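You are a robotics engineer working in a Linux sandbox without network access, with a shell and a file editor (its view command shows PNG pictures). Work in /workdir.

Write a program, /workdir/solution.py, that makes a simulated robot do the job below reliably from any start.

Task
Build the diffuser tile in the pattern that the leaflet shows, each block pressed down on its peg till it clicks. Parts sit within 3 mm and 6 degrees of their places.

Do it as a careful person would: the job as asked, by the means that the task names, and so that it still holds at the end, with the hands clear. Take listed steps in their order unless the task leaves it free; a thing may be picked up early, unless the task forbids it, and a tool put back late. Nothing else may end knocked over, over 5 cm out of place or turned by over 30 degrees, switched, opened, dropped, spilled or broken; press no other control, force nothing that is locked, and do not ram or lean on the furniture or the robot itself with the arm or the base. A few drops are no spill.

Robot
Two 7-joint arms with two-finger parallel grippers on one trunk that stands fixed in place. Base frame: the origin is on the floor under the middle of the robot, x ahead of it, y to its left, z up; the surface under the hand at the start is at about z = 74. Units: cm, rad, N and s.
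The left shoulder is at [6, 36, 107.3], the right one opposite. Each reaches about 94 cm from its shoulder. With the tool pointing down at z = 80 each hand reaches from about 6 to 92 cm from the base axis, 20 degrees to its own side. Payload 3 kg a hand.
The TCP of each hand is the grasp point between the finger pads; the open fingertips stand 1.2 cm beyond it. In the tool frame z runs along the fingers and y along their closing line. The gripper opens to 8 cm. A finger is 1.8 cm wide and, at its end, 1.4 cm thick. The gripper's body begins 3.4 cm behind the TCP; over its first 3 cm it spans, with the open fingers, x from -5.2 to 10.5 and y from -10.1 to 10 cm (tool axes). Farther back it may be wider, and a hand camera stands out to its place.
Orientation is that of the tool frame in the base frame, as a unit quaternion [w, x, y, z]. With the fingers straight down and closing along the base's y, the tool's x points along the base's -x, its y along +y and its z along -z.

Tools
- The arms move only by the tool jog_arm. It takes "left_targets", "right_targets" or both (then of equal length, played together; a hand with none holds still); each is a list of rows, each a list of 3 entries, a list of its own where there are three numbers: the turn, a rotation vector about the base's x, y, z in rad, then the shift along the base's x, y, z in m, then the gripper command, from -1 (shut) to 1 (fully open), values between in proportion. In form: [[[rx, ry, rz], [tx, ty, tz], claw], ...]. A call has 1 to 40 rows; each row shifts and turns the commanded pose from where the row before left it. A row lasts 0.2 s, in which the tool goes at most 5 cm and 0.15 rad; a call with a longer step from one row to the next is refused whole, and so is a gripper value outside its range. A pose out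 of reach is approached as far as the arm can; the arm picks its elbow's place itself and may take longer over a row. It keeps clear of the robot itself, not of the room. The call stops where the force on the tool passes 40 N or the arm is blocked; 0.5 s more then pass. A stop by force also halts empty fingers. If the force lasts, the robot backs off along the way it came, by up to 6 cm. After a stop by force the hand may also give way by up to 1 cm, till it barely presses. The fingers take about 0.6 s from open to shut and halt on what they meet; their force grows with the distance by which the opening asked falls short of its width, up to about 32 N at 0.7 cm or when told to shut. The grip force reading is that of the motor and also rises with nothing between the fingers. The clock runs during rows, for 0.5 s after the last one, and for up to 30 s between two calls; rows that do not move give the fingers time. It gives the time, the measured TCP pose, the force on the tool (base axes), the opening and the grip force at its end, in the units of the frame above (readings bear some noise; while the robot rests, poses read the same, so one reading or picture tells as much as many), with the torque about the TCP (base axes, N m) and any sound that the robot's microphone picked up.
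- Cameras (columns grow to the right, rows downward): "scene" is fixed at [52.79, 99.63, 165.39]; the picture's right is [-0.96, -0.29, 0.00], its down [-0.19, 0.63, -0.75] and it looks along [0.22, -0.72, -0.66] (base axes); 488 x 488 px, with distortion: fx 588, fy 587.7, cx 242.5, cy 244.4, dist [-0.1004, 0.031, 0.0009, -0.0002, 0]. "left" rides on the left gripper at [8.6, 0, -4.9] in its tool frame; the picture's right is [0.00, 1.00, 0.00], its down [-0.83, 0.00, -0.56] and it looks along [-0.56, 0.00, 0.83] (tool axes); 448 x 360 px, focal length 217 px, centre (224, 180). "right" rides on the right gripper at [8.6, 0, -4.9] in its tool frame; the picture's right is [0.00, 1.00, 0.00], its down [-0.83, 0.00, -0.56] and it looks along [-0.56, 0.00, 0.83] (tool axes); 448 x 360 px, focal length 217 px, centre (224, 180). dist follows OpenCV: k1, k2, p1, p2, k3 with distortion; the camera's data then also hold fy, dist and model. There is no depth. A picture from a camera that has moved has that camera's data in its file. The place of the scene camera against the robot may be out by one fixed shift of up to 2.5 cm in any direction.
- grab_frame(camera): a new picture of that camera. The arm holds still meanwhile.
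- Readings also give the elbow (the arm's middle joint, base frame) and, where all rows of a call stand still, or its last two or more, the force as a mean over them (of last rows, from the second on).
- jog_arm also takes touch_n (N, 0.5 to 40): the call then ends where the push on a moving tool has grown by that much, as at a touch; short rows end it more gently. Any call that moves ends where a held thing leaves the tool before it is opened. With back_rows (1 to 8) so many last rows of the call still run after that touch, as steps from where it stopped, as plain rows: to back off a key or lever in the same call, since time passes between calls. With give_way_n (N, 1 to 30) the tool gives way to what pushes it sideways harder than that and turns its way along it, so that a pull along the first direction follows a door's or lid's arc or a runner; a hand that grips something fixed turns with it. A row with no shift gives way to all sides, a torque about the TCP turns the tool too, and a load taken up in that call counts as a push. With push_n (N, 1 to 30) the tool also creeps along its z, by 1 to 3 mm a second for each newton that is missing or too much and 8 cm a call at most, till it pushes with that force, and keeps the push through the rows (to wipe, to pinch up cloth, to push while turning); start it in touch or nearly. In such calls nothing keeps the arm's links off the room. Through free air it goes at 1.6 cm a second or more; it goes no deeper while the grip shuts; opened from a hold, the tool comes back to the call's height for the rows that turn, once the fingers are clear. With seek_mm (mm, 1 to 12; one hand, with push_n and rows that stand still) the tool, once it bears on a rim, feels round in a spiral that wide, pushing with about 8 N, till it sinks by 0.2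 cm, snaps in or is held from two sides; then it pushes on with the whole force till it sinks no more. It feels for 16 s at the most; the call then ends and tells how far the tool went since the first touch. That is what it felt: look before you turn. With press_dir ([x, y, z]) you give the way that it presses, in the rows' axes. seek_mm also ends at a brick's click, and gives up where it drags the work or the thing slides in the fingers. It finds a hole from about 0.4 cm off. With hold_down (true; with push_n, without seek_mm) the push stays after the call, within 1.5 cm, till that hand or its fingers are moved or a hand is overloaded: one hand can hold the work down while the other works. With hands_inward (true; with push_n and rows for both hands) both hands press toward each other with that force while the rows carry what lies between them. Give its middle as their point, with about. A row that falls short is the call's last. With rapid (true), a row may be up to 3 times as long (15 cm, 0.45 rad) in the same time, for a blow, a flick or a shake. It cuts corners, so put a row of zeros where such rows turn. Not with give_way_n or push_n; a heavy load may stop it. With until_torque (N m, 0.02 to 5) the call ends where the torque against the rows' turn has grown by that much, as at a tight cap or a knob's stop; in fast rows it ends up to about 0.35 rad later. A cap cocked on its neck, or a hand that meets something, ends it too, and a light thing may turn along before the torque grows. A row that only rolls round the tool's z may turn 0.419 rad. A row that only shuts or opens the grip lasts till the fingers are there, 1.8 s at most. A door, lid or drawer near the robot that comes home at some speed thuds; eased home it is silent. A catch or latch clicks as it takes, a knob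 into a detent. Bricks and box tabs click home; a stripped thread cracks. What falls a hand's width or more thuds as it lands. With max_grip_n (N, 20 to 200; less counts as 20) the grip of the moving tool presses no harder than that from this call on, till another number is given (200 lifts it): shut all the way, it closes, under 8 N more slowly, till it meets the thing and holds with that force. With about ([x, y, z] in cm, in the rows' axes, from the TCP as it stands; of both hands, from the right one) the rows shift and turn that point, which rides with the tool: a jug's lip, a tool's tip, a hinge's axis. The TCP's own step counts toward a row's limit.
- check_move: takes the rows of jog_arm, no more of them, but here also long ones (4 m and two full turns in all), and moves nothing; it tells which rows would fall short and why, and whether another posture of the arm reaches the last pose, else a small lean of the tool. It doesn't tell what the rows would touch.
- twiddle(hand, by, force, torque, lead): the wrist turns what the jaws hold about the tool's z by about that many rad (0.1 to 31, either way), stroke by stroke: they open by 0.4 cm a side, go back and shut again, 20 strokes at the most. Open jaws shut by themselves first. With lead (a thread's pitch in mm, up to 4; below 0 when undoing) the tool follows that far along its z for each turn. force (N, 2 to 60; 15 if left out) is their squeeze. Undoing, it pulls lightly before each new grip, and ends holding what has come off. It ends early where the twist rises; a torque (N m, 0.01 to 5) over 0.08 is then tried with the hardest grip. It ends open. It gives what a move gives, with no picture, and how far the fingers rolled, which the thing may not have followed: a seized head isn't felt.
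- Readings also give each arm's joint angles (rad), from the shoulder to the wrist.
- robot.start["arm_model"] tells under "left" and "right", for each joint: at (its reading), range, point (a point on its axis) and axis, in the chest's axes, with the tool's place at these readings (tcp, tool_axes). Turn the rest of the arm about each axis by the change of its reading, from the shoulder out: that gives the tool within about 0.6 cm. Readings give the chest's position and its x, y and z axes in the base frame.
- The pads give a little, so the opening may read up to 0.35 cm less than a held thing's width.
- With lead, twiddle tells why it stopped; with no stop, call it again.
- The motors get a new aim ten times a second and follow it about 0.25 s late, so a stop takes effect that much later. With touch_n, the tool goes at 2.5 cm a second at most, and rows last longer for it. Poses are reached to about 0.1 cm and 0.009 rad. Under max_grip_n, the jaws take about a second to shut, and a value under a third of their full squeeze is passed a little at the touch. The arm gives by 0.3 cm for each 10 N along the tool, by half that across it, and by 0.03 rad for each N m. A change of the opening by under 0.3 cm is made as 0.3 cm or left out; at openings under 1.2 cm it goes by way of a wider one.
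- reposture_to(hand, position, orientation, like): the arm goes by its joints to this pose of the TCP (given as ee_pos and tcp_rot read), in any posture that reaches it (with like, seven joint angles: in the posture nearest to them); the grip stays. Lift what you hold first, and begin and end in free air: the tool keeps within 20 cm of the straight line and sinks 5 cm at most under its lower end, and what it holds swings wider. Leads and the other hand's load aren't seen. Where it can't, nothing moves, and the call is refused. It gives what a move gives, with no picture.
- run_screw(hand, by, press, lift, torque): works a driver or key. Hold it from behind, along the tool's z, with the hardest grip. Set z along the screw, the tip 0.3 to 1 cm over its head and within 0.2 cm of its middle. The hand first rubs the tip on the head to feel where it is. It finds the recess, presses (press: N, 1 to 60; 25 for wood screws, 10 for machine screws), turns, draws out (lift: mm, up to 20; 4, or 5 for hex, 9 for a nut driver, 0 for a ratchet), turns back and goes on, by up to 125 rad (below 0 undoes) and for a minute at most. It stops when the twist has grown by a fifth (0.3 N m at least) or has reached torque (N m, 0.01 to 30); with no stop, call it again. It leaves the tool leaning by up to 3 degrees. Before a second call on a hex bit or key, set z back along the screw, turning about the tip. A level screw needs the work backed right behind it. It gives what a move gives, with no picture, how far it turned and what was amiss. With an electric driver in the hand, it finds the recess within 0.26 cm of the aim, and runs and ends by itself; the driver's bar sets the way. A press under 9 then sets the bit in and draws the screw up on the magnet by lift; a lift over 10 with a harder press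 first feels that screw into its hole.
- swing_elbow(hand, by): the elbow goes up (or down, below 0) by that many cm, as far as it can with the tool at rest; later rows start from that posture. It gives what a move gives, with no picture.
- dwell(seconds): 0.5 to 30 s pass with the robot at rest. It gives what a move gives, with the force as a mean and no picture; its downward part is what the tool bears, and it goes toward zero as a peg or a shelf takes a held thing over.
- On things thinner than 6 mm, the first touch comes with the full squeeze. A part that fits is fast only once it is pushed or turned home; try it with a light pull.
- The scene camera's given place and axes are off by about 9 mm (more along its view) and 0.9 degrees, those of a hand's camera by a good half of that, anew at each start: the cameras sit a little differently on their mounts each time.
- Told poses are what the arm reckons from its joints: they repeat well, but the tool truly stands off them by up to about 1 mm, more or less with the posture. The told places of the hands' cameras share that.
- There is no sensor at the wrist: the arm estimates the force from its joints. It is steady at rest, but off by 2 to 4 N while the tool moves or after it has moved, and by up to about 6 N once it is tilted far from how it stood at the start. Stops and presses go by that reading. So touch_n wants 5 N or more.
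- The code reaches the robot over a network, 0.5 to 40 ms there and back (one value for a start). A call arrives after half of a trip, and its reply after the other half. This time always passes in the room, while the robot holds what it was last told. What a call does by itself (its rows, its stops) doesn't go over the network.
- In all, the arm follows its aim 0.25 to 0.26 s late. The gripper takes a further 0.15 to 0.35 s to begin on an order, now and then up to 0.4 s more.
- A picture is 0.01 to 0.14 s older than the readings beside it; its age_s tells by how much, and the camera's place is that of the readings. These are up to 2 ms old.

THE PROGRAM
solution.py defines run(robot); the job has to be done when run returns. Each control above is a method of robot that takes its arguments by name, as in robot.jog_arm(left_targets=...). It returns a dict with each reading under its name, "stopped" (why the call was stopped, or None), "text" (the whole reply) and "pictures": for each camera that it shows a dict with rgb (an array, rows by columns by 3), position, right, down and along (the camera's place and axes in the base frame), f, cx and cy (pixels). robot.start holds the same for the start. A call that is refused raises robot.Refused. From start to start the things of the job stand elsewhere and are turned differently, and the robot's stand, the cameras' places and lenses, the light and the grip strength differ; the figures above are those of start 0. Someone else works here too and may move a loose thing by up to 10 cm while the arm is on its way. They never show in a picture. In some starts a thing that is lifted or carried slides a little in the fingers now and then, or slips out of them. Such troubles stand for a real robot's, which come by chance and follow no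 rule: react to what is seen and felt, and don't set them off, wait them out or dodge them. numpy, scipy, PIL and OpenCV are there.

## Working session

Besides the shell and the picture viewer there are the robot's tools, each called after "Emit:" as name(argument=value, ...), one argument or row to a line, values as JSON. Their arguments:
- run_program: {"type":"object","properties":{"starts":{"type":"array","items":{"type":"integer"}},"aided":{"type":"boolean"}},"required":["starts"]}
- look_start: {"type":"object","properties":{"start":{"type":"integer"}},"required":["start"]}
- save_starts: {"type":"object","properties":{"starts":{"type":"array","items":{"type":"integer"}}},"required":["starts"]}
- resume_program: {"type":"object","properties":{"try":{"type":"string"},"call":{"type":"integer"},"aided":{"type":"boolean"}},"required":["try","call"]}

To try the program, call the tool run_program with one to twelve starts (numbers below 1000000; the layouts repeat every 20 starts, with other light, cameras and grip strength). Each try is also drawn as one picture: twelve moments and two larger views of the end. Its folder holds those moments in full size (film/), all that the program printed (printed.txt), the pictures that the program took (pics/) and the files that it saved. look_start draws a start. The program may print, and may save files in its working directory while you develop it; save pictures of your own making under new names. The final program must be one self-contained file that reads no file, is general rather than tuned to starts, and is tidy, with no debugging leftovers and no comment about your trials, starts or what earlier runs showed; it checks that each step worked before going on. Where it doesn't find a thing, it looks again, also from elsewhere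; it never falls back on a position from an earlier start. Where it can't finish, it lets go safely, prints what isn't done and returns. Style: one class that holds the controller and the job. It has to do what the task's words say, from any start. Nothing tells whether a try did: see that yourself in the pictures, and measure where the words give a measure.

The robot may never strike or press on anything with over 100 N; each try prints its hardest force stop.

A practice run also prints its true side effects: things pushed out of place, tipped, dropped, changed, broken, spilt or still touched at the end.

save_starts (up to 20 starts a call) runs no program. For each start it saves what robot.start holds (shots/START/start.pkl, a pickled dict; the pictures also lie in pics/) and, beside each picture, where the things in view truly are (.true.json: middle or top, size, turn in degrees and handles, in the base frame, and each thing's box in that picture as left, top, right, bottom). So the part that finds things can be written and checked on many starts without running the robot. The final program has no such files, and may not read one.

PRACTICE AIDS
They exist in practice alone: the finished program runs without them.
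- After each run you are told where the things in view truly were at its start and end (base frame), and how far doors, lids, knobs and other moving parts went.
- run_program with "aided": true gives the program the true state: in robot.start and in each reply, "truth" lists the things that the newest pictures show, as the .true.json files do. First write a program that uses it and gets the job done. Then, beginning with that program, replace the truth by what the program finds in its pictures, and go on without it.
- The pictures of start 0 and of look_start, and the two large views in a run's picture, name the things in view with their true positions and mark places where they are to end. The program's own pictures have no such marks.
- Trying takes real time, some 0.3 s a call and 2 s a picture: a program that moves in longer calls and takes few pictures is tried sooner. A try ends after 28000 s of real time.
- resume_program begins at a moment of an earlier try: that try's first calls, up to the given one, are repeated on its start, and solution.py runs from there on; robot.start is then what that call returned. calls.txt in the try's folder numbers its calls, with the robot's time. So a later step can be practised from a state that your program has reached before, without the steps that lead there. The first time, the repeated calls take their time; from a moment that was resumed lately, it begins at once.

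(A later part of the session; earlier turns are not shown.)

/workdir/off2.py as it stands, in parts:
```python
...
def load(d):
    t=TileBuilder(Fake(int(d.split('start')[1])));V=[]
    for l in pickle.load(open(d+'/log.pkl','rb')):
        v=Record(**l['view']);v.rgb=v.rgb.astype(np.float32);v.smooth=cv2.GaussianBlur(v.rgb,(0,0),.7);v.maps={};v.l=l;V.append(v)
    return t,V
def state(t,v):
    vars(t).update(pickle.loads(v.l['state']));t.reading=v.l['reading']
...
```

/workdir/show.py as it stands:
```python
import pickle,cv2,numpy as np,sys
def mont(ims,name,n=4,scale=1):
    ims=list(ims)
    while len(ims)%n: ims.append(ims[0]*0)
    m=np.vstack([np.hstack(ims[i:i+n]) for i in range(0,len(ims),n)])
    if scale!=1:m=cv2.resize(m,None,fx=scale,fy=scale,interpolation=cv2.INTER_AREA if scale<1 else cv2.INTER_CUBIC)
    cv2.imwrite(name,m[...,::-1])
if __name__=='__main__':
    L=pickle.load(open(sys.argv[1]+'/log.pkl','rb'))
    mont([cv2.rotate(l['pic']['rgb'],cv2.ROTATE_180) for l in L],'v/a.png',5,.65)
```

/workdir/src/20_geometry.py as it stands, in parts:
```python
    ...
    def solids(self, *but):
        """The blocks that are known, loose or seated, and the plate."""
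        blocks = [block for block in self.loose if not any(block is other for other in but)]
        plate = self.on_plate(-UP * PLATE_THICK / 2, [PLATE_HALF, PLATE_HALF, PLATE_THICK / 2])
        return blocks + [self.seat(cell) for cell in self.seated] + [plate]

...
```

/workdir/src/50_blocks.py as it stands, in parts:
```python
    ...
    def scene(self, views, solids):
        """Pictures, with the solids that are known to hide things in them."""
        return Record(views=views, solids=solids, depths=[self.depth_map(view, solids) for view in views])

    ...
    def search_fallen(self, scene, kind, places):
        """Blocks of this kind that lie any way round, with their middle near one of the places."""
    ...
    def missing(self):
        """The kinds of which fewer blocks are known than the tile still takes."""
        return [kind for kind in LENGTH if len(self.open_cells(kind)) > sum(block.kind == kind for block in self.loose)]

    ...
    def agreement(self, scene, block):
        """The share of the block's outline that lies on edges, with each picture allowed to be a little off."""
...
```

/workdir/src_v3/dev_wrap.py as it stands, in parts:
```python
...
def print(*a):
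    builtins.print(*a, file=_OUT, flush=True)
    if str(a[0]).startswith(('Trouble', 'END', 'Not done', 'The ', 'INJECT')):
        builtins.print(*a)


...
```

```bash
cd /workdir && cat > t30.py <<'E'
from off2 import *
import re
for d in sys.argv[1:]:
    t,V=load(d);txt=open(d+'/trace.txt').read()
    for seg in txt.split('>> survey\n')[2:]:
        head=re.split(r'\n(?:>> (?!survey_views)|!!)',seg)[0]
        ids=[int(x) for x in re.findall(r'look \w+ view (\d+)',head)]
        if len(ids)<10: continue
        views=[V[i] for i in ids];state(t,views[-1]);scene=t.scene(views,t.solids());t.random=np.random.default_rng(1)
        places = t.plate.centre + np.mgrid[-26:21, -48:49, -1:14].reshape(3, -1).T
        for kind in t.missing():
            T=np.array([x['centre'] for v in views for x in v.l['truth'] or [] if kind in x['name']]+[[0,0,0]])
            F=t.search_fallen(scene,kind,places)
            print(d[-2:],kind[0],' '.join('%s%.2f/%.2f'%('*' if np.linalg.norm(T-f.centre,axis=1).min()<.5 else '+' if np.linalg.norm(T-f.centre,axis=1).min()<3 else ' ',f.score,t.agreement(scene,f)) for f in F),flush=True)
        for v in views:v.maps={}
    del V
E
(OMP_NUM_THREADS=1 timeout 560 python t30.py runs/012_start28 runs/012_start35 runs/012_start31 > o0 2>&1 &  OMP_NUM_THREADS=1 timeout 560 python t30.py runs/012_start29 runs/011_start21 runs/011_start27 > o1 2>&1; wait); cat o0 o1 | cut -c1-200
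```

```text
28 b *0.36/0.87 *0.31/0.61 *0.30/0.60  0.25/0.32  0.22/0.42  0.21/0.27
28 b *0.33/0.84 *0.27/0.78 *0.27/0.75 *0.24/0.62 *0.24/0.47  0.20/0.30
28 b *0.29/0.84 *0.30/0.83 *0.25/0.66 *0.25/0.53 *0.24/0.58  0.22/0.35
28 b *0.26/0.74 *0.24/0.64  0.21/0.35  0.21/0.31 *0.25/0.50 *0.24/0.48
28 b *0.28/0.85 *0.24/0.64 *0.25/0.56  0.22/0.42 *0.25/0.48 *0.24/0.49
28 b *0.28/0.77 *0.28/0.76  0.20/0.35  0.24/0.30  0.23/0.37 *0.25/0.60
28 b *0.30/0.82 *0.25/0.67 *0.29/0.81 *0.25/0.54  0.24/0.36 *0.34/0.77
35 b *0.32/0.87 *0.32/0.85 *0.27/0.58 +0.26/0.51 +0.25/0.50 *0.26/0.49
35 b *0.31/0.88 *0.29/0.64 *0.27/0.64 *0.26/0.60 *0.25/0.46  0.26/0.38
35 b +0.23/0.40  0.24/0.34  0.22/0.51  0.21/0.31  0.21/0.40  0.20/0.34
35 b *0.27/0.81  0.23/0.38  0.22/0.25 +0.26/0.44  0.22/0.35  0.20/0.26
35 b *0.32/0.88  0.25/0.38 +0.21/0.45 +0.22/0.53  0.23/0.34 *0.24/0.76
35 c *0.31/0.81 *0.31/0.82 *0.31/0.81 +0.20/0.56 +0.22/0.40 +0.20/0.38
35 c *0.41/0.74 *0.36/0.57 +0.27/0.59 +0.26/0.54 +0.25/0.42 +0.25/0.52
35 o *0.26/0.85 *0.22/0.60 *0.26/0.85  0.18/0.29  0.14/0.41  0.14/0.39
31 b *0.38/0.88 *0.29/0.52 *0.31/0.65  0.28/0.38  0.26/0.38  0.25/0.35
31 b  0.24/0.42  0.22/0.38  0.22/0.35  0.26/0.46  0.23/0.35 +0.23/0.43
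31 c *0.47/0.90 *0.47/0.90 +0.27/0.57 +0.27/0.59 +0.24/0.54 +0.23/0.56
31 c *0.34/0.88 *0.34/0.88 +0.27/0.60 +0.24/0.62 +0.23/0.60 +0.28/0.47
29 b *0.23/0.73 +0.25/0.71 *0.26/0.78 *0.17/0.66 *0.22/0.69  0.24/0.44
29 b *0.27/0.72 *0.25/0.88 *0.22/0.59  0.22/0.46  0.21/0.47  0.22/0.52
29 b *0.29/0.48 *0.28/0.60 *0.28/0.91 *0.26/0.58 *0.23/0.63 *0.25/0.50
29 c *0.48/0.85 *0.47/0.77 +0.31/0.59 *0.48/0.87 +0.27/0.37 +0.25/0.39
29 o *0.47/0.88 *0.46/0.84 *0.44/0.75 *0.47/0.87 +0.30/0.45 +0.29/0.47
29 o *0.38/0.85 *0.38/0.86 *0.38/0.76 *0.31/0.71 *0.35/0.62 +0.23/0.41
29 o  0.19/0.54  0.16/0.43  0.16/0.53  0.16/0.43  0.18/0.52  0.17/0.33
29 o  0.14/0.37  0.17/0.36  0.17/0.45  0.17/0.48  0.16/0.43  0.10/0.35
29 o  0.15/0.40  0.15/0.39  0.15/0.41  0.14/0.47  0.15/0.42  0.14/0.31
29 o  0.20/0.31  0.15/0.42  0.19/0.57  0.15/0.37  0.17/0.30  0.20/0.31
29 o  0.16/0.57  0.17/0.46  0.14/0.48  0.12/0.51  0.15/0.55  0.19/0.31
29 o  0.15/0.30  0.15/0.42  0.18/0.42  0.14/0.39  0.20/0.44  0.19/0.42
21 b *0.28/0.90 +0.29/0.57 *0.29/0.70  0.28/0.37 *0.28/0.63  0.27/0.36
21 b  0.29/0.38  0.26/0.38 *0.29/0.74  0.23/0.38 *0.24/0.47 *0.24/0.37
21 o *0.46/0.94 *0.46/0.94 *0.41/0.78 +0.30/0.48  0.27/0.57 *0.44/0.76
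27 b *0.31/0.86 *0.29/0.69 *0.33/0.91  0.28/0.37  0.25/0.37 +0.25/0.54
27 o *0.38/0.89 *0.38/0.89 *0.38/0.89 *0.38/0.90 *0.38/0.89  0.23/0.54
27 o *0.41/0.87 +0.34/0.53 *0.39/0.73 +0.29/0.42 +0.29/0.46 *0.36/0.73
27 o *0.32/0.88 +0.24/0.56 *0.27/0.55  0.20/0.34  0.20/0.26  0.14/0.35
27 o *0.39/0.90 *0.39/0.90 *0.33/0.62 *0.37/0.76 +0.31/0.53 +0.27/0.56
```

```bash
cd /workdir && ls && wc -l src/*.py && cat mk.sh && cat src/dev_wrap.py
```

```text
bad.pkl
bad0.pkl
bad1.pkl
drops.pkl
fit0.py
holes.pkl
insp
insp.py
insp.txt
joints.pkl
lib0.py
mk.sh
mont.py
o0
o1
off.py
off2.py
pics
runs
shots
show.py
sim.py
solution.py
src
src_v1
src_v2
src_v3
start0
t1.py
t10.py
t11.py
t12.py
t13.py
t14.py
t15.py
t16.py
t17.py
t18.py
t19.py
t2.py
t20.py
t21.py
t22.py
t23.py
t24.py
t25.py
t26.py
t27.py
t28.py
t29.py
t3.py
t30.py
t4.py
t5.py
t6.py
t7.py
t8.py
t9.py
trace.txt
v
worse0.pkl
worse1.pkl
worse3.pkl
   61 src/00_head.py
  216 src/10_motion.py
  138 src/20_geometry.py
  177 src/30_vision.py
  126 src/40_plate.py
   80 src/45_leaflet.py
  280 src/50_blocks.py
  241 src/60_plan.py
  260 src/70_job.py
   35 src/dev_collect.py
  138 src/dev_wrap.py
 1752 total
#!/bin/bash
cd /workdir; if [ "$1" = final ]; then cat src/[0-9]*.py > solution.py; else cat src/[0-9]*.py src/dev_wrap.py > solution.py; fi; python -c "import solution" && wc -l solution.py


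# ---------------------------------------------------------------- development only
import pickle, time, traceback
import builtins, sys, zlib
_OUT = open('trace.txt', 'w')


def print(*a):
    builtins.print(*a, file=_OUT, flush=True)
    if str(a[0]).startswith(('Trouble', 'END', 'Not done', 'The ', 'INJECT')):
        builtins.print(*a)


np.set_printoptions(precision=2, suppress=True, linewidth=170)


def _short(x):
    if isinstance(x, Record):
        d = vars(x)
        if 'centre' in d:
            r = d['rotation']
            return f"<{d.get('kind', 'plate')} {d['centre']} yaw{(np.degrees(np.arctan2(r[1, 0], r[0, 0])) + 45) % 90 - 45:.1f} z{r[:, 2]}" + ''.join(f" {k}={d[k]:.2f}" for k in ('support', 'score') if k in d) + '>'
        if 'rgb' in d:
            return f"<view {d.get('n')}>"
        return '<' + ' '.join(f"{k}={_short(v)}" for k, v in d.items()) + '>'
    if isinstance(x, tuple) and len(x) == 2 and isinstance(x[1], np.ndarray) and x[1].shape == (3, 3):
        return f"({x[0]} yaw{np.degrees(np.arctan2(-x[1][0, 1], x[1][1, 1])):.0f} ax{x[1][:, 2]})"
    if isinstance(x, (list, tuple)):
        return '[' + ', '.join(_short(y) for y in x) + ']' if len(x) < 5 else f'[{len(x)} items]'
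    if isinstance(x, float):
        return f'{x:.2f}'
    return str(x)


_RATE, _SHARE, _LATE = 0.25, 1.0, 0.9


class _Robot:
    def __init__(s, robot):
        s.known = []
        s.rng = np.random.default_rng(zlib.crc32(np.ascontiguousarray(robot.start['pictures']['left']['rgb']).tobytes()))
        s.armed = False
        s.rate = _RATE * (s.rng.random() < _SHARE)
        s.r, s.start, s.Refused, s.n, s.truth, s.pics = robot, robot.start, robot.Refused, 0, None, 0

    def __getattr__(s, name):
        def call(**kw):
            s.n += 1
            h = 'left' if 'left_targets' in kw else 'right'
            rows = kw.get(h + '_targets', [])
            if s.armed and name == 'jog_arm' and len(rows) > 2 and len(kw) == 1 and rows[0][2] == -1:
                s.armed = False
                k = int(s.rng.integers(max(len(rows) - 9, 1), len(rows) + 1)) if s.rng.random() < _LATE else int(s.rng.integers(1, min(len(rows), 4) + 1))
                r = s.r.jog_arm(**{h + '_targets': rows[:k]})
                print('INJECT drop at', np.array(r[h + '_ee_pos']), 'row', k, 'of', len(rows))
                s.r.jog_arm(**{h + '_targets': [[[0, 0, 0], [0, 0, 0], 0.2]] * 3})
                kw = {h + '_targets': [[[0, 0, 0], [0, 0, 0.02], 0.2]] + [[[0, 0, 0], [0, 0, 0], -1]] * 5}
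                s.n += 2
            r = getattr(s.r, name)(**kw)
            if r.get('truth'):
                s.truth = r['truth']
                for x in s.truth:
                    key = (x['name'], tuple(x['centre']), x.get('tilt'))
                    if ('block' in x['name'] or 'plate' in x['name']) and not any(k[0] == key[0] and k[2] == key[2] and np.abs(np.subtract(k[1], key[1])).max() < 0.25 for k in s.known):
                        s.known.append(key)
                        if s.n > 30:
                            print('        truth:', x['name'], x['centre'], 'yaw', x.get('yaw'), 'tilt', x.get('tilt'))
            if name != 'grab_frame':
                h = 'left' if 'left_targets' in kw or kw.get('hand') == 'left' else 'right'
                rows = kw.get(h + '_targets', [])
                extra = [l for l in r['text'].splitlines() if not l.startswith(('left_', 'right_', 'chest', 'time_s', 'stops so far', 'left joints allow', 'right joints allow'))]
                print(f"      #{s.n} t{r['time_s']:.0f} {h[0]} {len(rows)}r", {k: v for k, v in kw.items() if 'targets' not in k} or '', np.array(r[h + '_ee_pos']), 'F', np.array(r[h + '_force']), 'w', r[h + '_width'], r[h + '_finger_force'], ('STOP ' + str(r['stopped'])[:90]) if r['stopped'] else '', [e[:110] for e in extra if e.strip() and str(r['stopped'])[:30] not in e] or '')
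            return r
        return call


def _trace(name):
    inner = getattr(TileBuilder, name)

    def outer(self, *a, **k):
        if name in _ENTER:
            print(f'>> {name}', *map(_short, a))
        t0 = time.process_time()
        r = inner(self, *a, **k)
        if name == 'take':
            self.robot.armed = self.robot.rng.random() < self.robot.rate
        if name not in _ENTER or r is not None:
            print(f'   {name}', *([] if name in _ENTER else map(_short, a[:2])), '->', _short(r), f'({time.process_time() - t0:.1f}s)')
        if name in ('calibrate', 'refine_plate', 'find_plate'):
            print('     plate', _short(self.plate), self.mount[a[0]] if name == 'calibrate' else '')
        if name in ('inspect', 'survey'):
            for b in self.loose[-1 if name == 'inspect' else 0:]:
                print('     ', _short(b))
        return r
    setattr(TileBuilder, name, outer)


_ENTER = ('take', 'mount_block', 'set_down', 'feel_height', 'find_plate', 'read_leaflet', 'survey_views', 'recover', 'survey', 'tamp', 'inspect', 'press_home', 'find_peg')
for _n in _ENTER + ('calibrate', 'refine_plate', 'check_block', 'check_held', 'settle', 'press', 'examine', 'plan_rescue'):
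    if hasattr(TileBuilder, _n):
        _trace(_n)
_look = TileBuilder.look
_LOG = []


def _looked(self, hand):
    v = _look(self, hand)
    v.n = len(_LOG)
    state = pickle.dumps({k: x for k, x in vars(self).items() if k not in ('robot', 'reading', 'views', 'circles', 'holds')}) if self.pattern else None
    d = {k: x for k, x in vars(v).items() if k not in ('smooth', 'maps')}
    d['rgb'] = v.rgb.astype(np.uint8)
    _LOG.append(dict(view=d, state=state, truth=self.robot.truth, call=self.robot.n, reading={k: x for k, x in self.reading.items() if k not in ('pictures', 'arm_model', 'truth')}))
    print(f'      #{self.robot.n} look {hand} view {v.n}')
    return v


TileBuilder.look = _looked
_init = TileBuilder.Trouble.__init__


def _trouble(self, *a):
    print('!! TROUBLE', *a)
    _init(self, *a)


TileBuilder.Trouble.__init__ = _trouble


def run(robot):
    t = TileBuilder(_Robot(robot))
    t0 = time.time()
    try:
        t.run()
    except Exception:
        print('END EXCEPTION', traceback.format_exc())
    pickle.dump(_LOG, open('log.pkl', 'wb'))
    print('END seated', len(t.seated), 'calls', t.robot.n, 'views', len(_LOG), 'real', round(time.time() - t0), 'cpu', round(time.process_time()))
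```

```bash
cd /workdir && cat src/00_head.py src/10_motion.py src/20_geometry.py
```

```text
"""Builds the diffuser tile that the leaflet shows, with two arms and their hand cameras.

Lengths are in cm, forces in N, angles in rad.  A pose is a pair (position, rotation matrix).
"""
import contextlib
import itertools
from types import SimpleNamespace as Record

import cv2
import numpy as np
from scipy.optimize import least_squares, linear_sum_assignment
from scipy.spatial.transform import Rotation

HANDS = ("left", "right")
SIDE = {"left": 1, "right": -1}
UP = np.array([0.0, 0.0, 1.0])
DEG = np.pi / 180

# The kit.  The kinds stand in the order of the leaflet's steps.
LENGTH = {"birch": 3.5, "cedar": 6.0, "oak": 8.5, "walnut": 11.0}
WIDTH = 4.0
PITCH = 4.3
PLATE_HALF, PLATE_THICK = 9.2, 1.8
PEG_HALF, PEG_TIP_HALF, PEG_SHOULDER, PEG_HEIGHT = 0.7, 0.5, 1.1, 1.4
MARK_HALF, HOLE_HALF = 1.7, 0.73
STOP_WIDTH, STOP_HEIGHT = 1.7, 1.0
# How far a block's fit may shift and turn, about the base's axes.
STANDING, FALLEN = (0.5, 0.5, 0.1, 0.002, 0.002, 0.15), (0.5, 0.5, 0.5, 0.15, 0.15, 0.15)
CELLS = list(itertools.product(range(4), repeat=2))

# Usual colours, as the mean and spread of log(red / green), log(green / blue) and log(red).
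COLOURS = {
    "birch": ((0.19, 0.07, 5.0), (0.10, 0.13, 0.5)), "cedar": ((1.0, 0.05, 4.6), (0.20, 0.17, 0.6)),
    "oak": ((0.44, 0.65, 4.8), (0.12, 0.30, 0.6)), "walnut": ((0.52, -0.08, 3.7), (0.20, 0.28, 0.55)),
    "board": ((-0.02, -0.19, 4.1), (0.11, 0.11, 0.4)), "table": ((0.11, -0.33, 4.7), (0.07, 0.10, 0.25)),
}
# The leaflet's inks in the same terms, against its paper.
INKS = {"birch": (0.15, 0.27, -0.29), "cedar": (0.89, 0.08, -0.61), "oak": (0.37, 0.78, -0.39), "walnut": (0.3, -0.06, -1.35)}

# The robot.
TABLE_Z = 74.0
ARM_SPAN, WRIST_OFFSET, HAND_LENGTH = 71.9, 8.8, 20.7
TOOL_DOWN = np.diag([-1.0, 1.0, -1.0])
FINGER_TIP = 1.2
PLAY, LITTLE_PLAY = 1.6, 0.9
OPEN, PICKING, RELEASING, SHUT = 8.0, WIDTH + PLAY, WIDTH + LITTLE_PLAY, 0.0
LEAST_GAP, LEAST_SLACK = 0.25, 0.9
MOST_LEAN, MOST_ROLL = 57 * DEG, 41 * DEG
UNTWISTED = [0.0, -0.5, 0.0, 2.5, 0.0, 1.1, 0.0]

# Yaw (from the way that the arm points), lean and roll of the left hand, in degrees, for looking at a thing.
ROUND_PLATE = ((0, 20, 0), (0, -10, 0), (65, 0, -20), (-65, 0, 25), (-120, -10, 20), (-170, -25, 0))
ROUND_BLOCK = ((100, 8, 0), (50, 14, 0), (0, 14, 0), (-55, 14, 0), (-110, 8, 0), (-175, 0, 0))


class TileBuilder:
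    """The controller and the job."""

    class Trouble(Exception):
        """A step did not work."""

    def __init__(self, robot):
        self.robot = robot
        self.reading = robot.start
        self.opening = {hand: OPEN for hand in HANDS}
        self.held = {hand: None for hand in HANDS}  # in the tool's frame
        self.mount = {hand: np.zeros(6) for hand in HANDS}  # shift and turn of the camera from its told pose
        self.lens = {hand: self.lens_in_tool(hand) for hand in HANDS}
        self.circles = {}  # for each hand, the pictures on which its camera is calibrated
        self.holds = {}  # for each kind, the ways of holding it
        self.failures = []  # hands and poses at which a step went wrong
        self.mirages = []  # places where a block seemed to be, but was not
        self.random = np.random.default_rng(0)
        self.clicked = False
        self.plate = None
        self.board = None
        self.pattern = {}
        self.fixtures = []
        self.loose = []
        self.seated = set()
        self.silent = set()  # cells whose block is down, but was not heard to click
        self.surveyed = False

    # ------------------------------------------------------------------ the arms

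    def pose(self, hand):
        w, x, y, z = self.reading[hand + "_tcp_rot"]
        return np.array(self.reading[hand + "_ee_pos"], float), Rotation.from_quat([x, y, z, w]).as_matrix()

    @staticmethod
    def turn(vector):
        return Rotation.from_rotvec(vector).as_matrix()

    def attitude(self, yaw, lean=0.0, roll=0.0):
        return self.turn(yaw * UP) @ self.turn([roll, 0, 0]) @ self.turn([0, -lean, 0]) @ TOOL_DOWN

    def shoulder(self, hand):
        return np.array(self.reading["chest position"]) + self.robot.start["arm_model"][hand]["point"][0]

    def heading(self, hand, pose):
        """The tool's yaw, counted so that it is continuous over the wrist's range, and the wrist's room."""
        arm = pose[0] - self.shoulder(hand)
        middle = np.arctan2(arm[1], arm[0]) - SIDE[hand] * 45 * DEG
        off = (np.arctan2(-pose[1][0, 1], pose[1][1, 1]) - middle + np.pi) % (2 * np.pi) - np.pi
        return middle + off, 164 * DEG - abs(off)

    def wrist(self, hand, pose):
        """Where the wrist bends: behind the hand, and off its axis toward the shoulder."""
        axis = pose[1][:, 2]
        back = pose[0] - HAND_LENGTH * axis
        inward = self.shoulder(hand) - back
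        inward -= (inward @ axis) * axis
        return back + WRIST_OFFSET * inward / np.linalg.norm(inward)

    def inward(self, hand, position):
        """The level direction from there to the hand's shoulder."""
        way = (self.shoulder(hand) - position) * [1, 1, 0]
        return way / np.linalg.norm(way)

    def slack(self, hand, pose):
        """How far the arm is from being stretched."""
        return ARM_SPAN - np.linalg.norm(self.wrist(hand, pose) - self.shoulder(hand))

    def between(self, hand, start, end, step, fine=1):
        """Poses from start to end, that many for each row; the wrist goes the way round that it can, and begins first."""
        yaw0, yaw1 = self.heading(hand, start)[0], self.heading(hand, end)[0]
        tilt0, tilt1 = self.turn(-yaw0 * UP) @ start[1], self.turn(-yaw1 * UP) @ end[1]
        swing = Rotation.from_matrix(tilt1 @ tilt0.T).as_rotvec()
        shifts = int(np.linalg.norm(end[0] - start[0]) / step) + 1
        count = max(int((abs(yaw1 - yaw0) + np.linalg.norm(swing)) / 0.14) + 1, shifts)
        least = min(1.5, self.slack(hand, start), self.slack(hand, end)) - 0.1
        while True:
            poses = []
            for share in np.arange(1, count * fine + 1) / (count * fine):
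                position = end[0] + (start[0] - end[0]) * min((1 - share) * count / shifts, 1)
                rotation = self.turn((yaw0 + share * (yaw1 - yaw0)) * UP) @ self.turn(share * swing) @ tilt0
                poses.append(self.within_reach(hand, (position, rotation), least))
            if np.linalg.norm(np.diff([start[0]] + [pose[0] for pose in poses[fine - 1::fine]], axis=0), axis=1).max() < 4.9:
                return poses
            count, shifts = count + 1, shifts + 1

    def within_reach(self, hand, pose, slack):
        """The pose, drawn level toward the shoulder till the arm has that much slack."""
        for _ in range(4):
            pose = (pose[0] + self.inward(hand, pose[0]) * max(slack - self.slack(hand, pose), 0), pose[1])
        return pose

    @staticmethod
    def raised(pose, rise):
        return pose[0] + rise * UP, pose[1]

    @staticmethod
    def backed(pose, distance):
        """The pose, drawn back as steeply as the fingers can slide off what is between them."""
        way = UP - pose[1][2, 1] * pose[1][:, 1]
        return pose[0] + distance * way / np.linalg.norm(way), pose[1]

    def targets(self, hand, rows):
        claw = self.opening[hand] / 4 - 1
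        return {hand + "_targets": [[turn.tolist(), (shift / 100).tolist(), claw] for turn, shift in rows]}

    def jog(self, hand, rows, **options):
        """Runs rows of (turn, shift); tells whether they ran to their end."""
        self.reading = self.robot.jog_arm(**self.targets(hand, rows), **options)
        self.clicked |= any(line.startswith("heard") and ("snap" in line or "click" in line)
                            for line in self.reading["text"].splitlines())
        if self.held[hand] and (self.reading[hand + "_width"] < WIDTH - 1 or "left the tool" in str(self.reading["stopped"])):
            self.held[hand] = None
            raise self.Trouble("a block slipped out of the fingers")
        return not self.reading["stopped"]

    def rest(self, hand, rows=1, **options):
        return self.jog(hand, [(np.zeros(3), np.zeros(3))] * rows, **options)

    def set_fingers(self, hand, opening):
        if opening != self.opening[hand]:
            self.opening[hand] = opening
            self.rest(hand)

    def path(self, hand, waypoints, step):
        poses = [self.pose(hand)]
        for waypoint in waypoints:
            poses += self.between(hand, poses[-1], waypoint, step) + [waypoint]
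        return poses

    @staticmethod
    def rows(poses):
        return [(Rotation.from_matrix(b[1] @ a[1].T).as_rotvec(), b[0] - a[0]) for a, b in zip(poses, poses[1:])]

    def reaches(self, hand, waypoints):
        """Whether the arm's joints allow it to go through the waypoints from where it is.  Nothing moves."""
        poses = self.path(hand, waypoints, 4.0)
        rows = self.rows([poses[k] for k in np.unique(np.linspace(0, len(poses) - 1, 41).astype(int))])
        try:
            return "fall short" not in self.robot.check_move(**self.targets(hand, rows))["text"]
        except self.robot.Refused:
            return False

    def follow(self, hand, waypoints, step=4.0, **options):
        """Goes by straight lines through the waypoints; tells whether the tool got to the last."""
        poses = self.path(hand, waypoints, step)
        rows = self.rows(poses)
        if not all(self.jog(hand, rows[first:first + 40], **options) for first in range(0, len(rows), 40)):
            return False
        position, rotation = self.pose(hand)
        return np.linalg.norm(position - poses[-1][0]) < 0.6 and Rotation.from_matrix(rotation @ poses[-1][1].T).magnitude() < 0.04

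    def slide(self, hand, shift, step=2.0, **options):
        """A straight move without any turn."""
        count = int(np.linalg.norm(shift) / step) + 1
        return self.jog(hand, [(np.zeros(3), shift / count)] * count, **options)

    def lower(self, hand, position):
        """Comes down to the position, but no further than to a touch."""
        return self.slide(hand, position - self.pose(hand)[0], 0.5, touch_n=8)

    def travel(self, hand, goal):
        """Goes to a pose in free air: up as far as needed, across and down."""
        start, obstacles = self.pose(hand), self.obstacles()
        opening, held = self.reading[hand + "_width"], self.held[hand]
        step = 3.0 if held else 4.0
        needed = min(1.2, *(self.clearances(hand, [start, goal], opening, obstacles, held) - 0.1))
        for height in np.arange(min(start[0][2], goal[0][2]), 116, 1.5):
            up, over = (self.within_reach(hand, self.raised(end, max(height - end[0][2], 0)), min(self.slack(hand, end), LEAST_SLACK))
                        for end in (start, goal))
            if self.clearances(hand, [up] + self.between(hand, up, over, step, 3), opening, obstacles, held).min() >= max(needed, 0.5):
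                waypoints = [pose for pose, end in ((up, start), (over, goal)) if pose[0][2] > end[0][2]] + [goal]
                if not self.follow(hand, waypoints, step):
                    raise self.Trouble(f"the {hand} arm did not get where it was sent")
                return
        raise self.Trouble(f"there is no clear way for the {hand} arm")

    def parking(self, hand):
        return self.shoulder(hand) + [38, SIDE[hand] * 11, 2], self.attitude(0)

    def parked(self, hand):
        return np.linalg.norm(self.pose(hand)[0] - self.parking(hand)[0]) < 2

    def park(self, *hands):
        """Takes the hands out of the way, and untwists an arm whose elbow has wandered."""
        for hand in itertools.filterfalse(self.parked, hands):
            self.travel(hand, self.parking(hand))
            if abs(self.reading[hand + "_joint angles"][2]) > 0.9 and not self.held[hand]:
                with contextlib.suppress(self.robot.Refused):
                    self.reading = self.robot.reposture_to(hand=hand, position=self.reading[hand + "_ee_pos"],
                                                           orientation=self.reading[hand + "_tcp_rot"], like=UNTWISTED)

    @staticmethod
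    def other(hand):
        return HANDS[1 - HANDS.index(hand)]

    def go(self, hand, goal):
        """Travels to the goal with the other hand out of the way."""
        self.park(self.other(hand))
        self.travel(hand, goal)

    def above(self, hand, pose, least, gap=1.3):
        """The lowest pose, at least that much above the given one, at which the hand and its load are well clear."""
        poses = [(self.raised if self.held[hand] else self.backed)(pose, rise) for rise in np.arange(least, 30, 0.5)]
        clear = self.clearances(hand, poses, self.reading[hand + "_width"], self.obstacles(), self.held[hand]) >= gap
        return poses[np.argmax(clear) if clear.any() else 0]

    def settle(self, hand, goal, point):
        """Corrects the tool's pose till it is level with the goal and the point (tool frame) is where it should be."""
        for _ in range(4):
            position, rotation = self.pose(hand)
            if Rotation.from_matrix(goal[1] @ rotation.T).magnitude() < 0.008:
                break
            self.follow(hand, [goal], 2.0)
        for _ in range(3):
            position, rotation = self.pose(hand)
            miss = goal[0] + goal[1] @ point - position - rotation @ point
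            if np.linalg.norm(miss[:2]) < 0.08:
                break
            self.slide(hand, miss)
        return np.linalg.norm(miss[:2]) < 0.3

    # ------------------------------------------------------------------ solids

    @staticmethod
    def box(centre, half, rotation=np.eye(3), **more):
        return Record(centre=np.array(centre, float), half=np.array(half, float), rotation=rotation, **more)

    def hand_boxes(self, pose, opening):
        """Body, camera, its stalk, the box opposite, the wrist and both fingers."""
        parts = [((0, 0, -4.9), (2.1, 10.2, 1.5)), ((0, 0, -8.4), (3.1, 10.4, 2.0)),
                 ((9.1, 0, -6.6), (1.5, 1.3, 1.75)), ((5.0, 0, -8.0), (3.0, 0.6, 1.5)),
                 ((-3.6, 0, -6.4), (1.6, 1.7, 1.8)), ((0, 0, -18), (5.0, 5.0, 8.0))]
        for side in (-1, 1):
            parts += [((0, side * (opening / 2 + 0.7), 0.1), (0.9, 0.7, 1.1)),
                      ((0, side * (opening / 2 + 1.2), -1.6), (1.0, 0.85, 0.6)),
                      ((0, side * (opening / 2 + 1.7), -2.8), (1.05, 0.95, 0.6))]
        return [self.box(pose[0] + pose[1] @ centre, half, pose[1]) for centre, half in parts]

    @staticmethod
    def stacked(boxes):
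        return [np.array([getattr(box, name) for box in boxes]) for name in ("centre", "half", "rotation")]

    def gaps(self, some, others):
        """The gap between each of some boxes and each of the others, by their separating axes."""
        (centre_a, half_a, axes_a), (centre_b, half_b, axes_b) = self.stacked(some), self.stacked(others)
        local = np.einsum("abi,bij->abj", centre_a[:, None] - centre_b, axes_b)
        gaps = np.linalg.norm(np.maximum(abs(local) - half_b, 0), axis=2) - np.linalg.norm(half_a, axis=1)[:, None]
        a, b = np.nonzero(gaps < 3)
        rows_a, rows_b = axes_a[a].swapaxes(1, 2), axes_b[b].swapaxes(1, 2)
        crossed = np.cross(rows_a[:, :, None], rows_b[:, None]).reshape(-1, 9, 3)
        sizes = np.linalg.norm(crossed, axis=2, keepdims=True)
        axes = np.concatenate([rows_a, rows_b, np.where(sizes > 0.02, crossed / np.maximum(sizes, 0.02), rows_a[:, :1])], 1)
        extent = abs(axes @ axes_a[a]) @ half_a[a, :, None] + abs(axes @ axes_b[b]) @ half_b[b, :, None]
        gaps[a, b] = (abs(axes @ (centre_b[b] - centre_a[a])[..., None]) - extent).max(axis=(1, 2))
        return gaps

    def carried(self, held, pose):
        """A block whose pose is given in the tool's frame, in the base frame."""
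        return self.block(held.kind, pose[0] + pose[1] @ held.centre, pose[1] @ held.rotation)

    def clearances(self, hand, poses, opening, obstacles, held=None):
        """For each pose, the least gap between the obstacles and the hand, with its wrist, forearm and load."""
        parts = []
        for pose in poses:
            wrist = self.wrist(hand, pose)
            forearm = wrist + 13 * self.inward(hand, wrist) + 2 * UP
            parts += self.hand_boxes(pose, opening) + [self.box(wrist, (7.5, 7.5, 5.5)), self.box(forearm, (6, 6, 5.5))]
            parts += [self.carried(held, pose)] if held else []
        return self.gaps(parts, obstacles).reshape(len(poses), -1).min(1) if poses else np.zeros(0)

    @staticmethod
    def bottom(box):
        return box.centre[2] - abs(box.rotation[2]) @ box.half

    @staticmethod
    def upright(block):
        return block.rotation[2, 2] > np.cos(4 * DEG)

    @property
    def floor(self):
        """The height of the board on which the plate and the blocks lie."""
        return self.plate.centre[2] - PLATE_THICK

    def on_plate(self, offset, half):
        return self.box(self.plate.centre + self.plate.rotation @ offset, half, self.plate.rotation)

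    def seat(self, cell):
        """The block that belongs in the cell, as it will sit there."""
        kind = self.pattern[cell]
        return self.block(kind, self.plate.centre + self.plate.rotation @ self.cell_offset(cell) + UP * LENGTH[kind] / 2,
                          self.plate.rotation)

    def open_cells(self, *kinds):
        return [cell for cell, kind in self.pattern.items() if kind in kinds and cell not in self.seated]

    def solids(self, *but):
        """The blocks that are known, loose or seated, and the plate."""
        blocks = [block for block in self.loose if not any(block is other for other in but)]
        plate = self.on_plate(-UP * PLATE_THICK / 2, [PLATE_HALF, PLATE_HALF, PLATE_THICK / 2])
        return blocks + [self.seat(cell) for cell in self.seated] + [plate]

    def obstacles(self, *but):
        """What a hand must keep clear of.  While the blocks' places are in doubt, that is a layer as tall as they are."""
        if self.plate is None:
            return [self.box([70, 0, TABLE_Z], [100, 100, 18])]
        ground = self.box(self.plate.centre - UP * PLATE_THICK, [100, 100, 0 if self.surveyed else max(LENGTH.values()) + 2])
        pegs = [self.on_plate(self.cell_offset(cell), [PEG_HALF, PEG_HALF, PEG_HEIGHT]) for cell in self.open_cells(*LENGTH)]
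        stops = self.on_plate(-UP * PLATE_THICK, [PLATE_HALF + STOP_WIDTH, PLATE_HALF + STOP_WIDTH, STOP_HEIGHT])
        return self.solids(*but) + pegs + self.fixtures + [stops, ground]

    def first_hit(self, eye, rays, boxes, margin=0.0):
        """At what multiple of each ray from the eye it first meets one of the boxes; infinite if it misses."""
        nearest = np.full(len(rays), np.inf)
        for box in boxes:
            start, way = (eye - box.centre) @ box.rotation, rays @ box.rotation + 1e-12
            low, high = (-box.half - margin - start) / way, (box.half + margin - start) / way
            enter, leave = np.minimum(low, high).max(1), np.maximum(low, high).min(1)
            nearest = np.where((enter < leave) & (enter > 0), np.minimum(nearest, enter), nearest)
        return nearest

    @staticmethod
    def outline(edges, spacing):
        """Points along edges (start, end, normals of the two faces), each with its direction and normals."""
        points = []
        for start, end, normal_a, normal_b in (map(np.array, edge) for edge in edges):
            length = np.linalg.norm(end - start)
            count = max(int(length / spacing), 1)
            points += [(start + (end - start) * (k + 1) / (count + 1), (end - start) / length, normal_a, normal_b)
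                       for k in range(count)]
        return np.array(points, float)

    @staticmethod
    def box_edges(half, centre=(0, 0, 0)):
        unit = np.eye(3)
        for along, (a, b) in itertools.product(range(3), itertools.product((-1, 1), repeat=2)):
            normal_a, normal_b = a * unit[along - 1], b * unit[along - 2]
            middle = centre + (normal_a + normal_b) * half
            yield middle - unit[along] * half, middle + unit[along] * half, normal_a, normal_b

    @staticmethod
    def cell_offset(cell):
        return np.array([cell[0] - 1.5, cell[1] - 1.5, 0]) * PITCH

    def plate_edges(self, mark, pegs):
        """The plate's rim, its mark and the given pegs, from the middle of its top."""
        sides = [np.array(side, float) for side in ((1, 0, 0), (0, 1, 0), (-1, 0, 0), (0, -1, 0))]
        for out, along in zip(sides, sides[1:] + sides[:1]):
            def edge(middle, half, normal_a, normal_b):
                return middle + half * (out - along), middle + half * (out + along), normal_a, normal_b
            yield edge(0, PLATE_HALF, UP, UP)
            yield edge(self.cell_offset(mark), MARK_HALF, UP, UP)
            for foot in map(self.cell_offset, pegs):
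                slope = out + UP * (PEG_HALF - PEG_TIP_HALF) / (PEG_HEIGHT - PEG_SHOULDER)
                yield edge(foot, PEG_HALF, out, out)
                yield edge(foot + UP * PEG_SHOULDER, PEG_HALF, out, slope)
                yield edge(foot + UP * PEG_HEIGHT, PEG_TIP_HALF, UP, UP)
                corner = foot + PEG_HALF * (out + along)
                yield corner, corner + UP * PEG_SHOULDER, out, along
```

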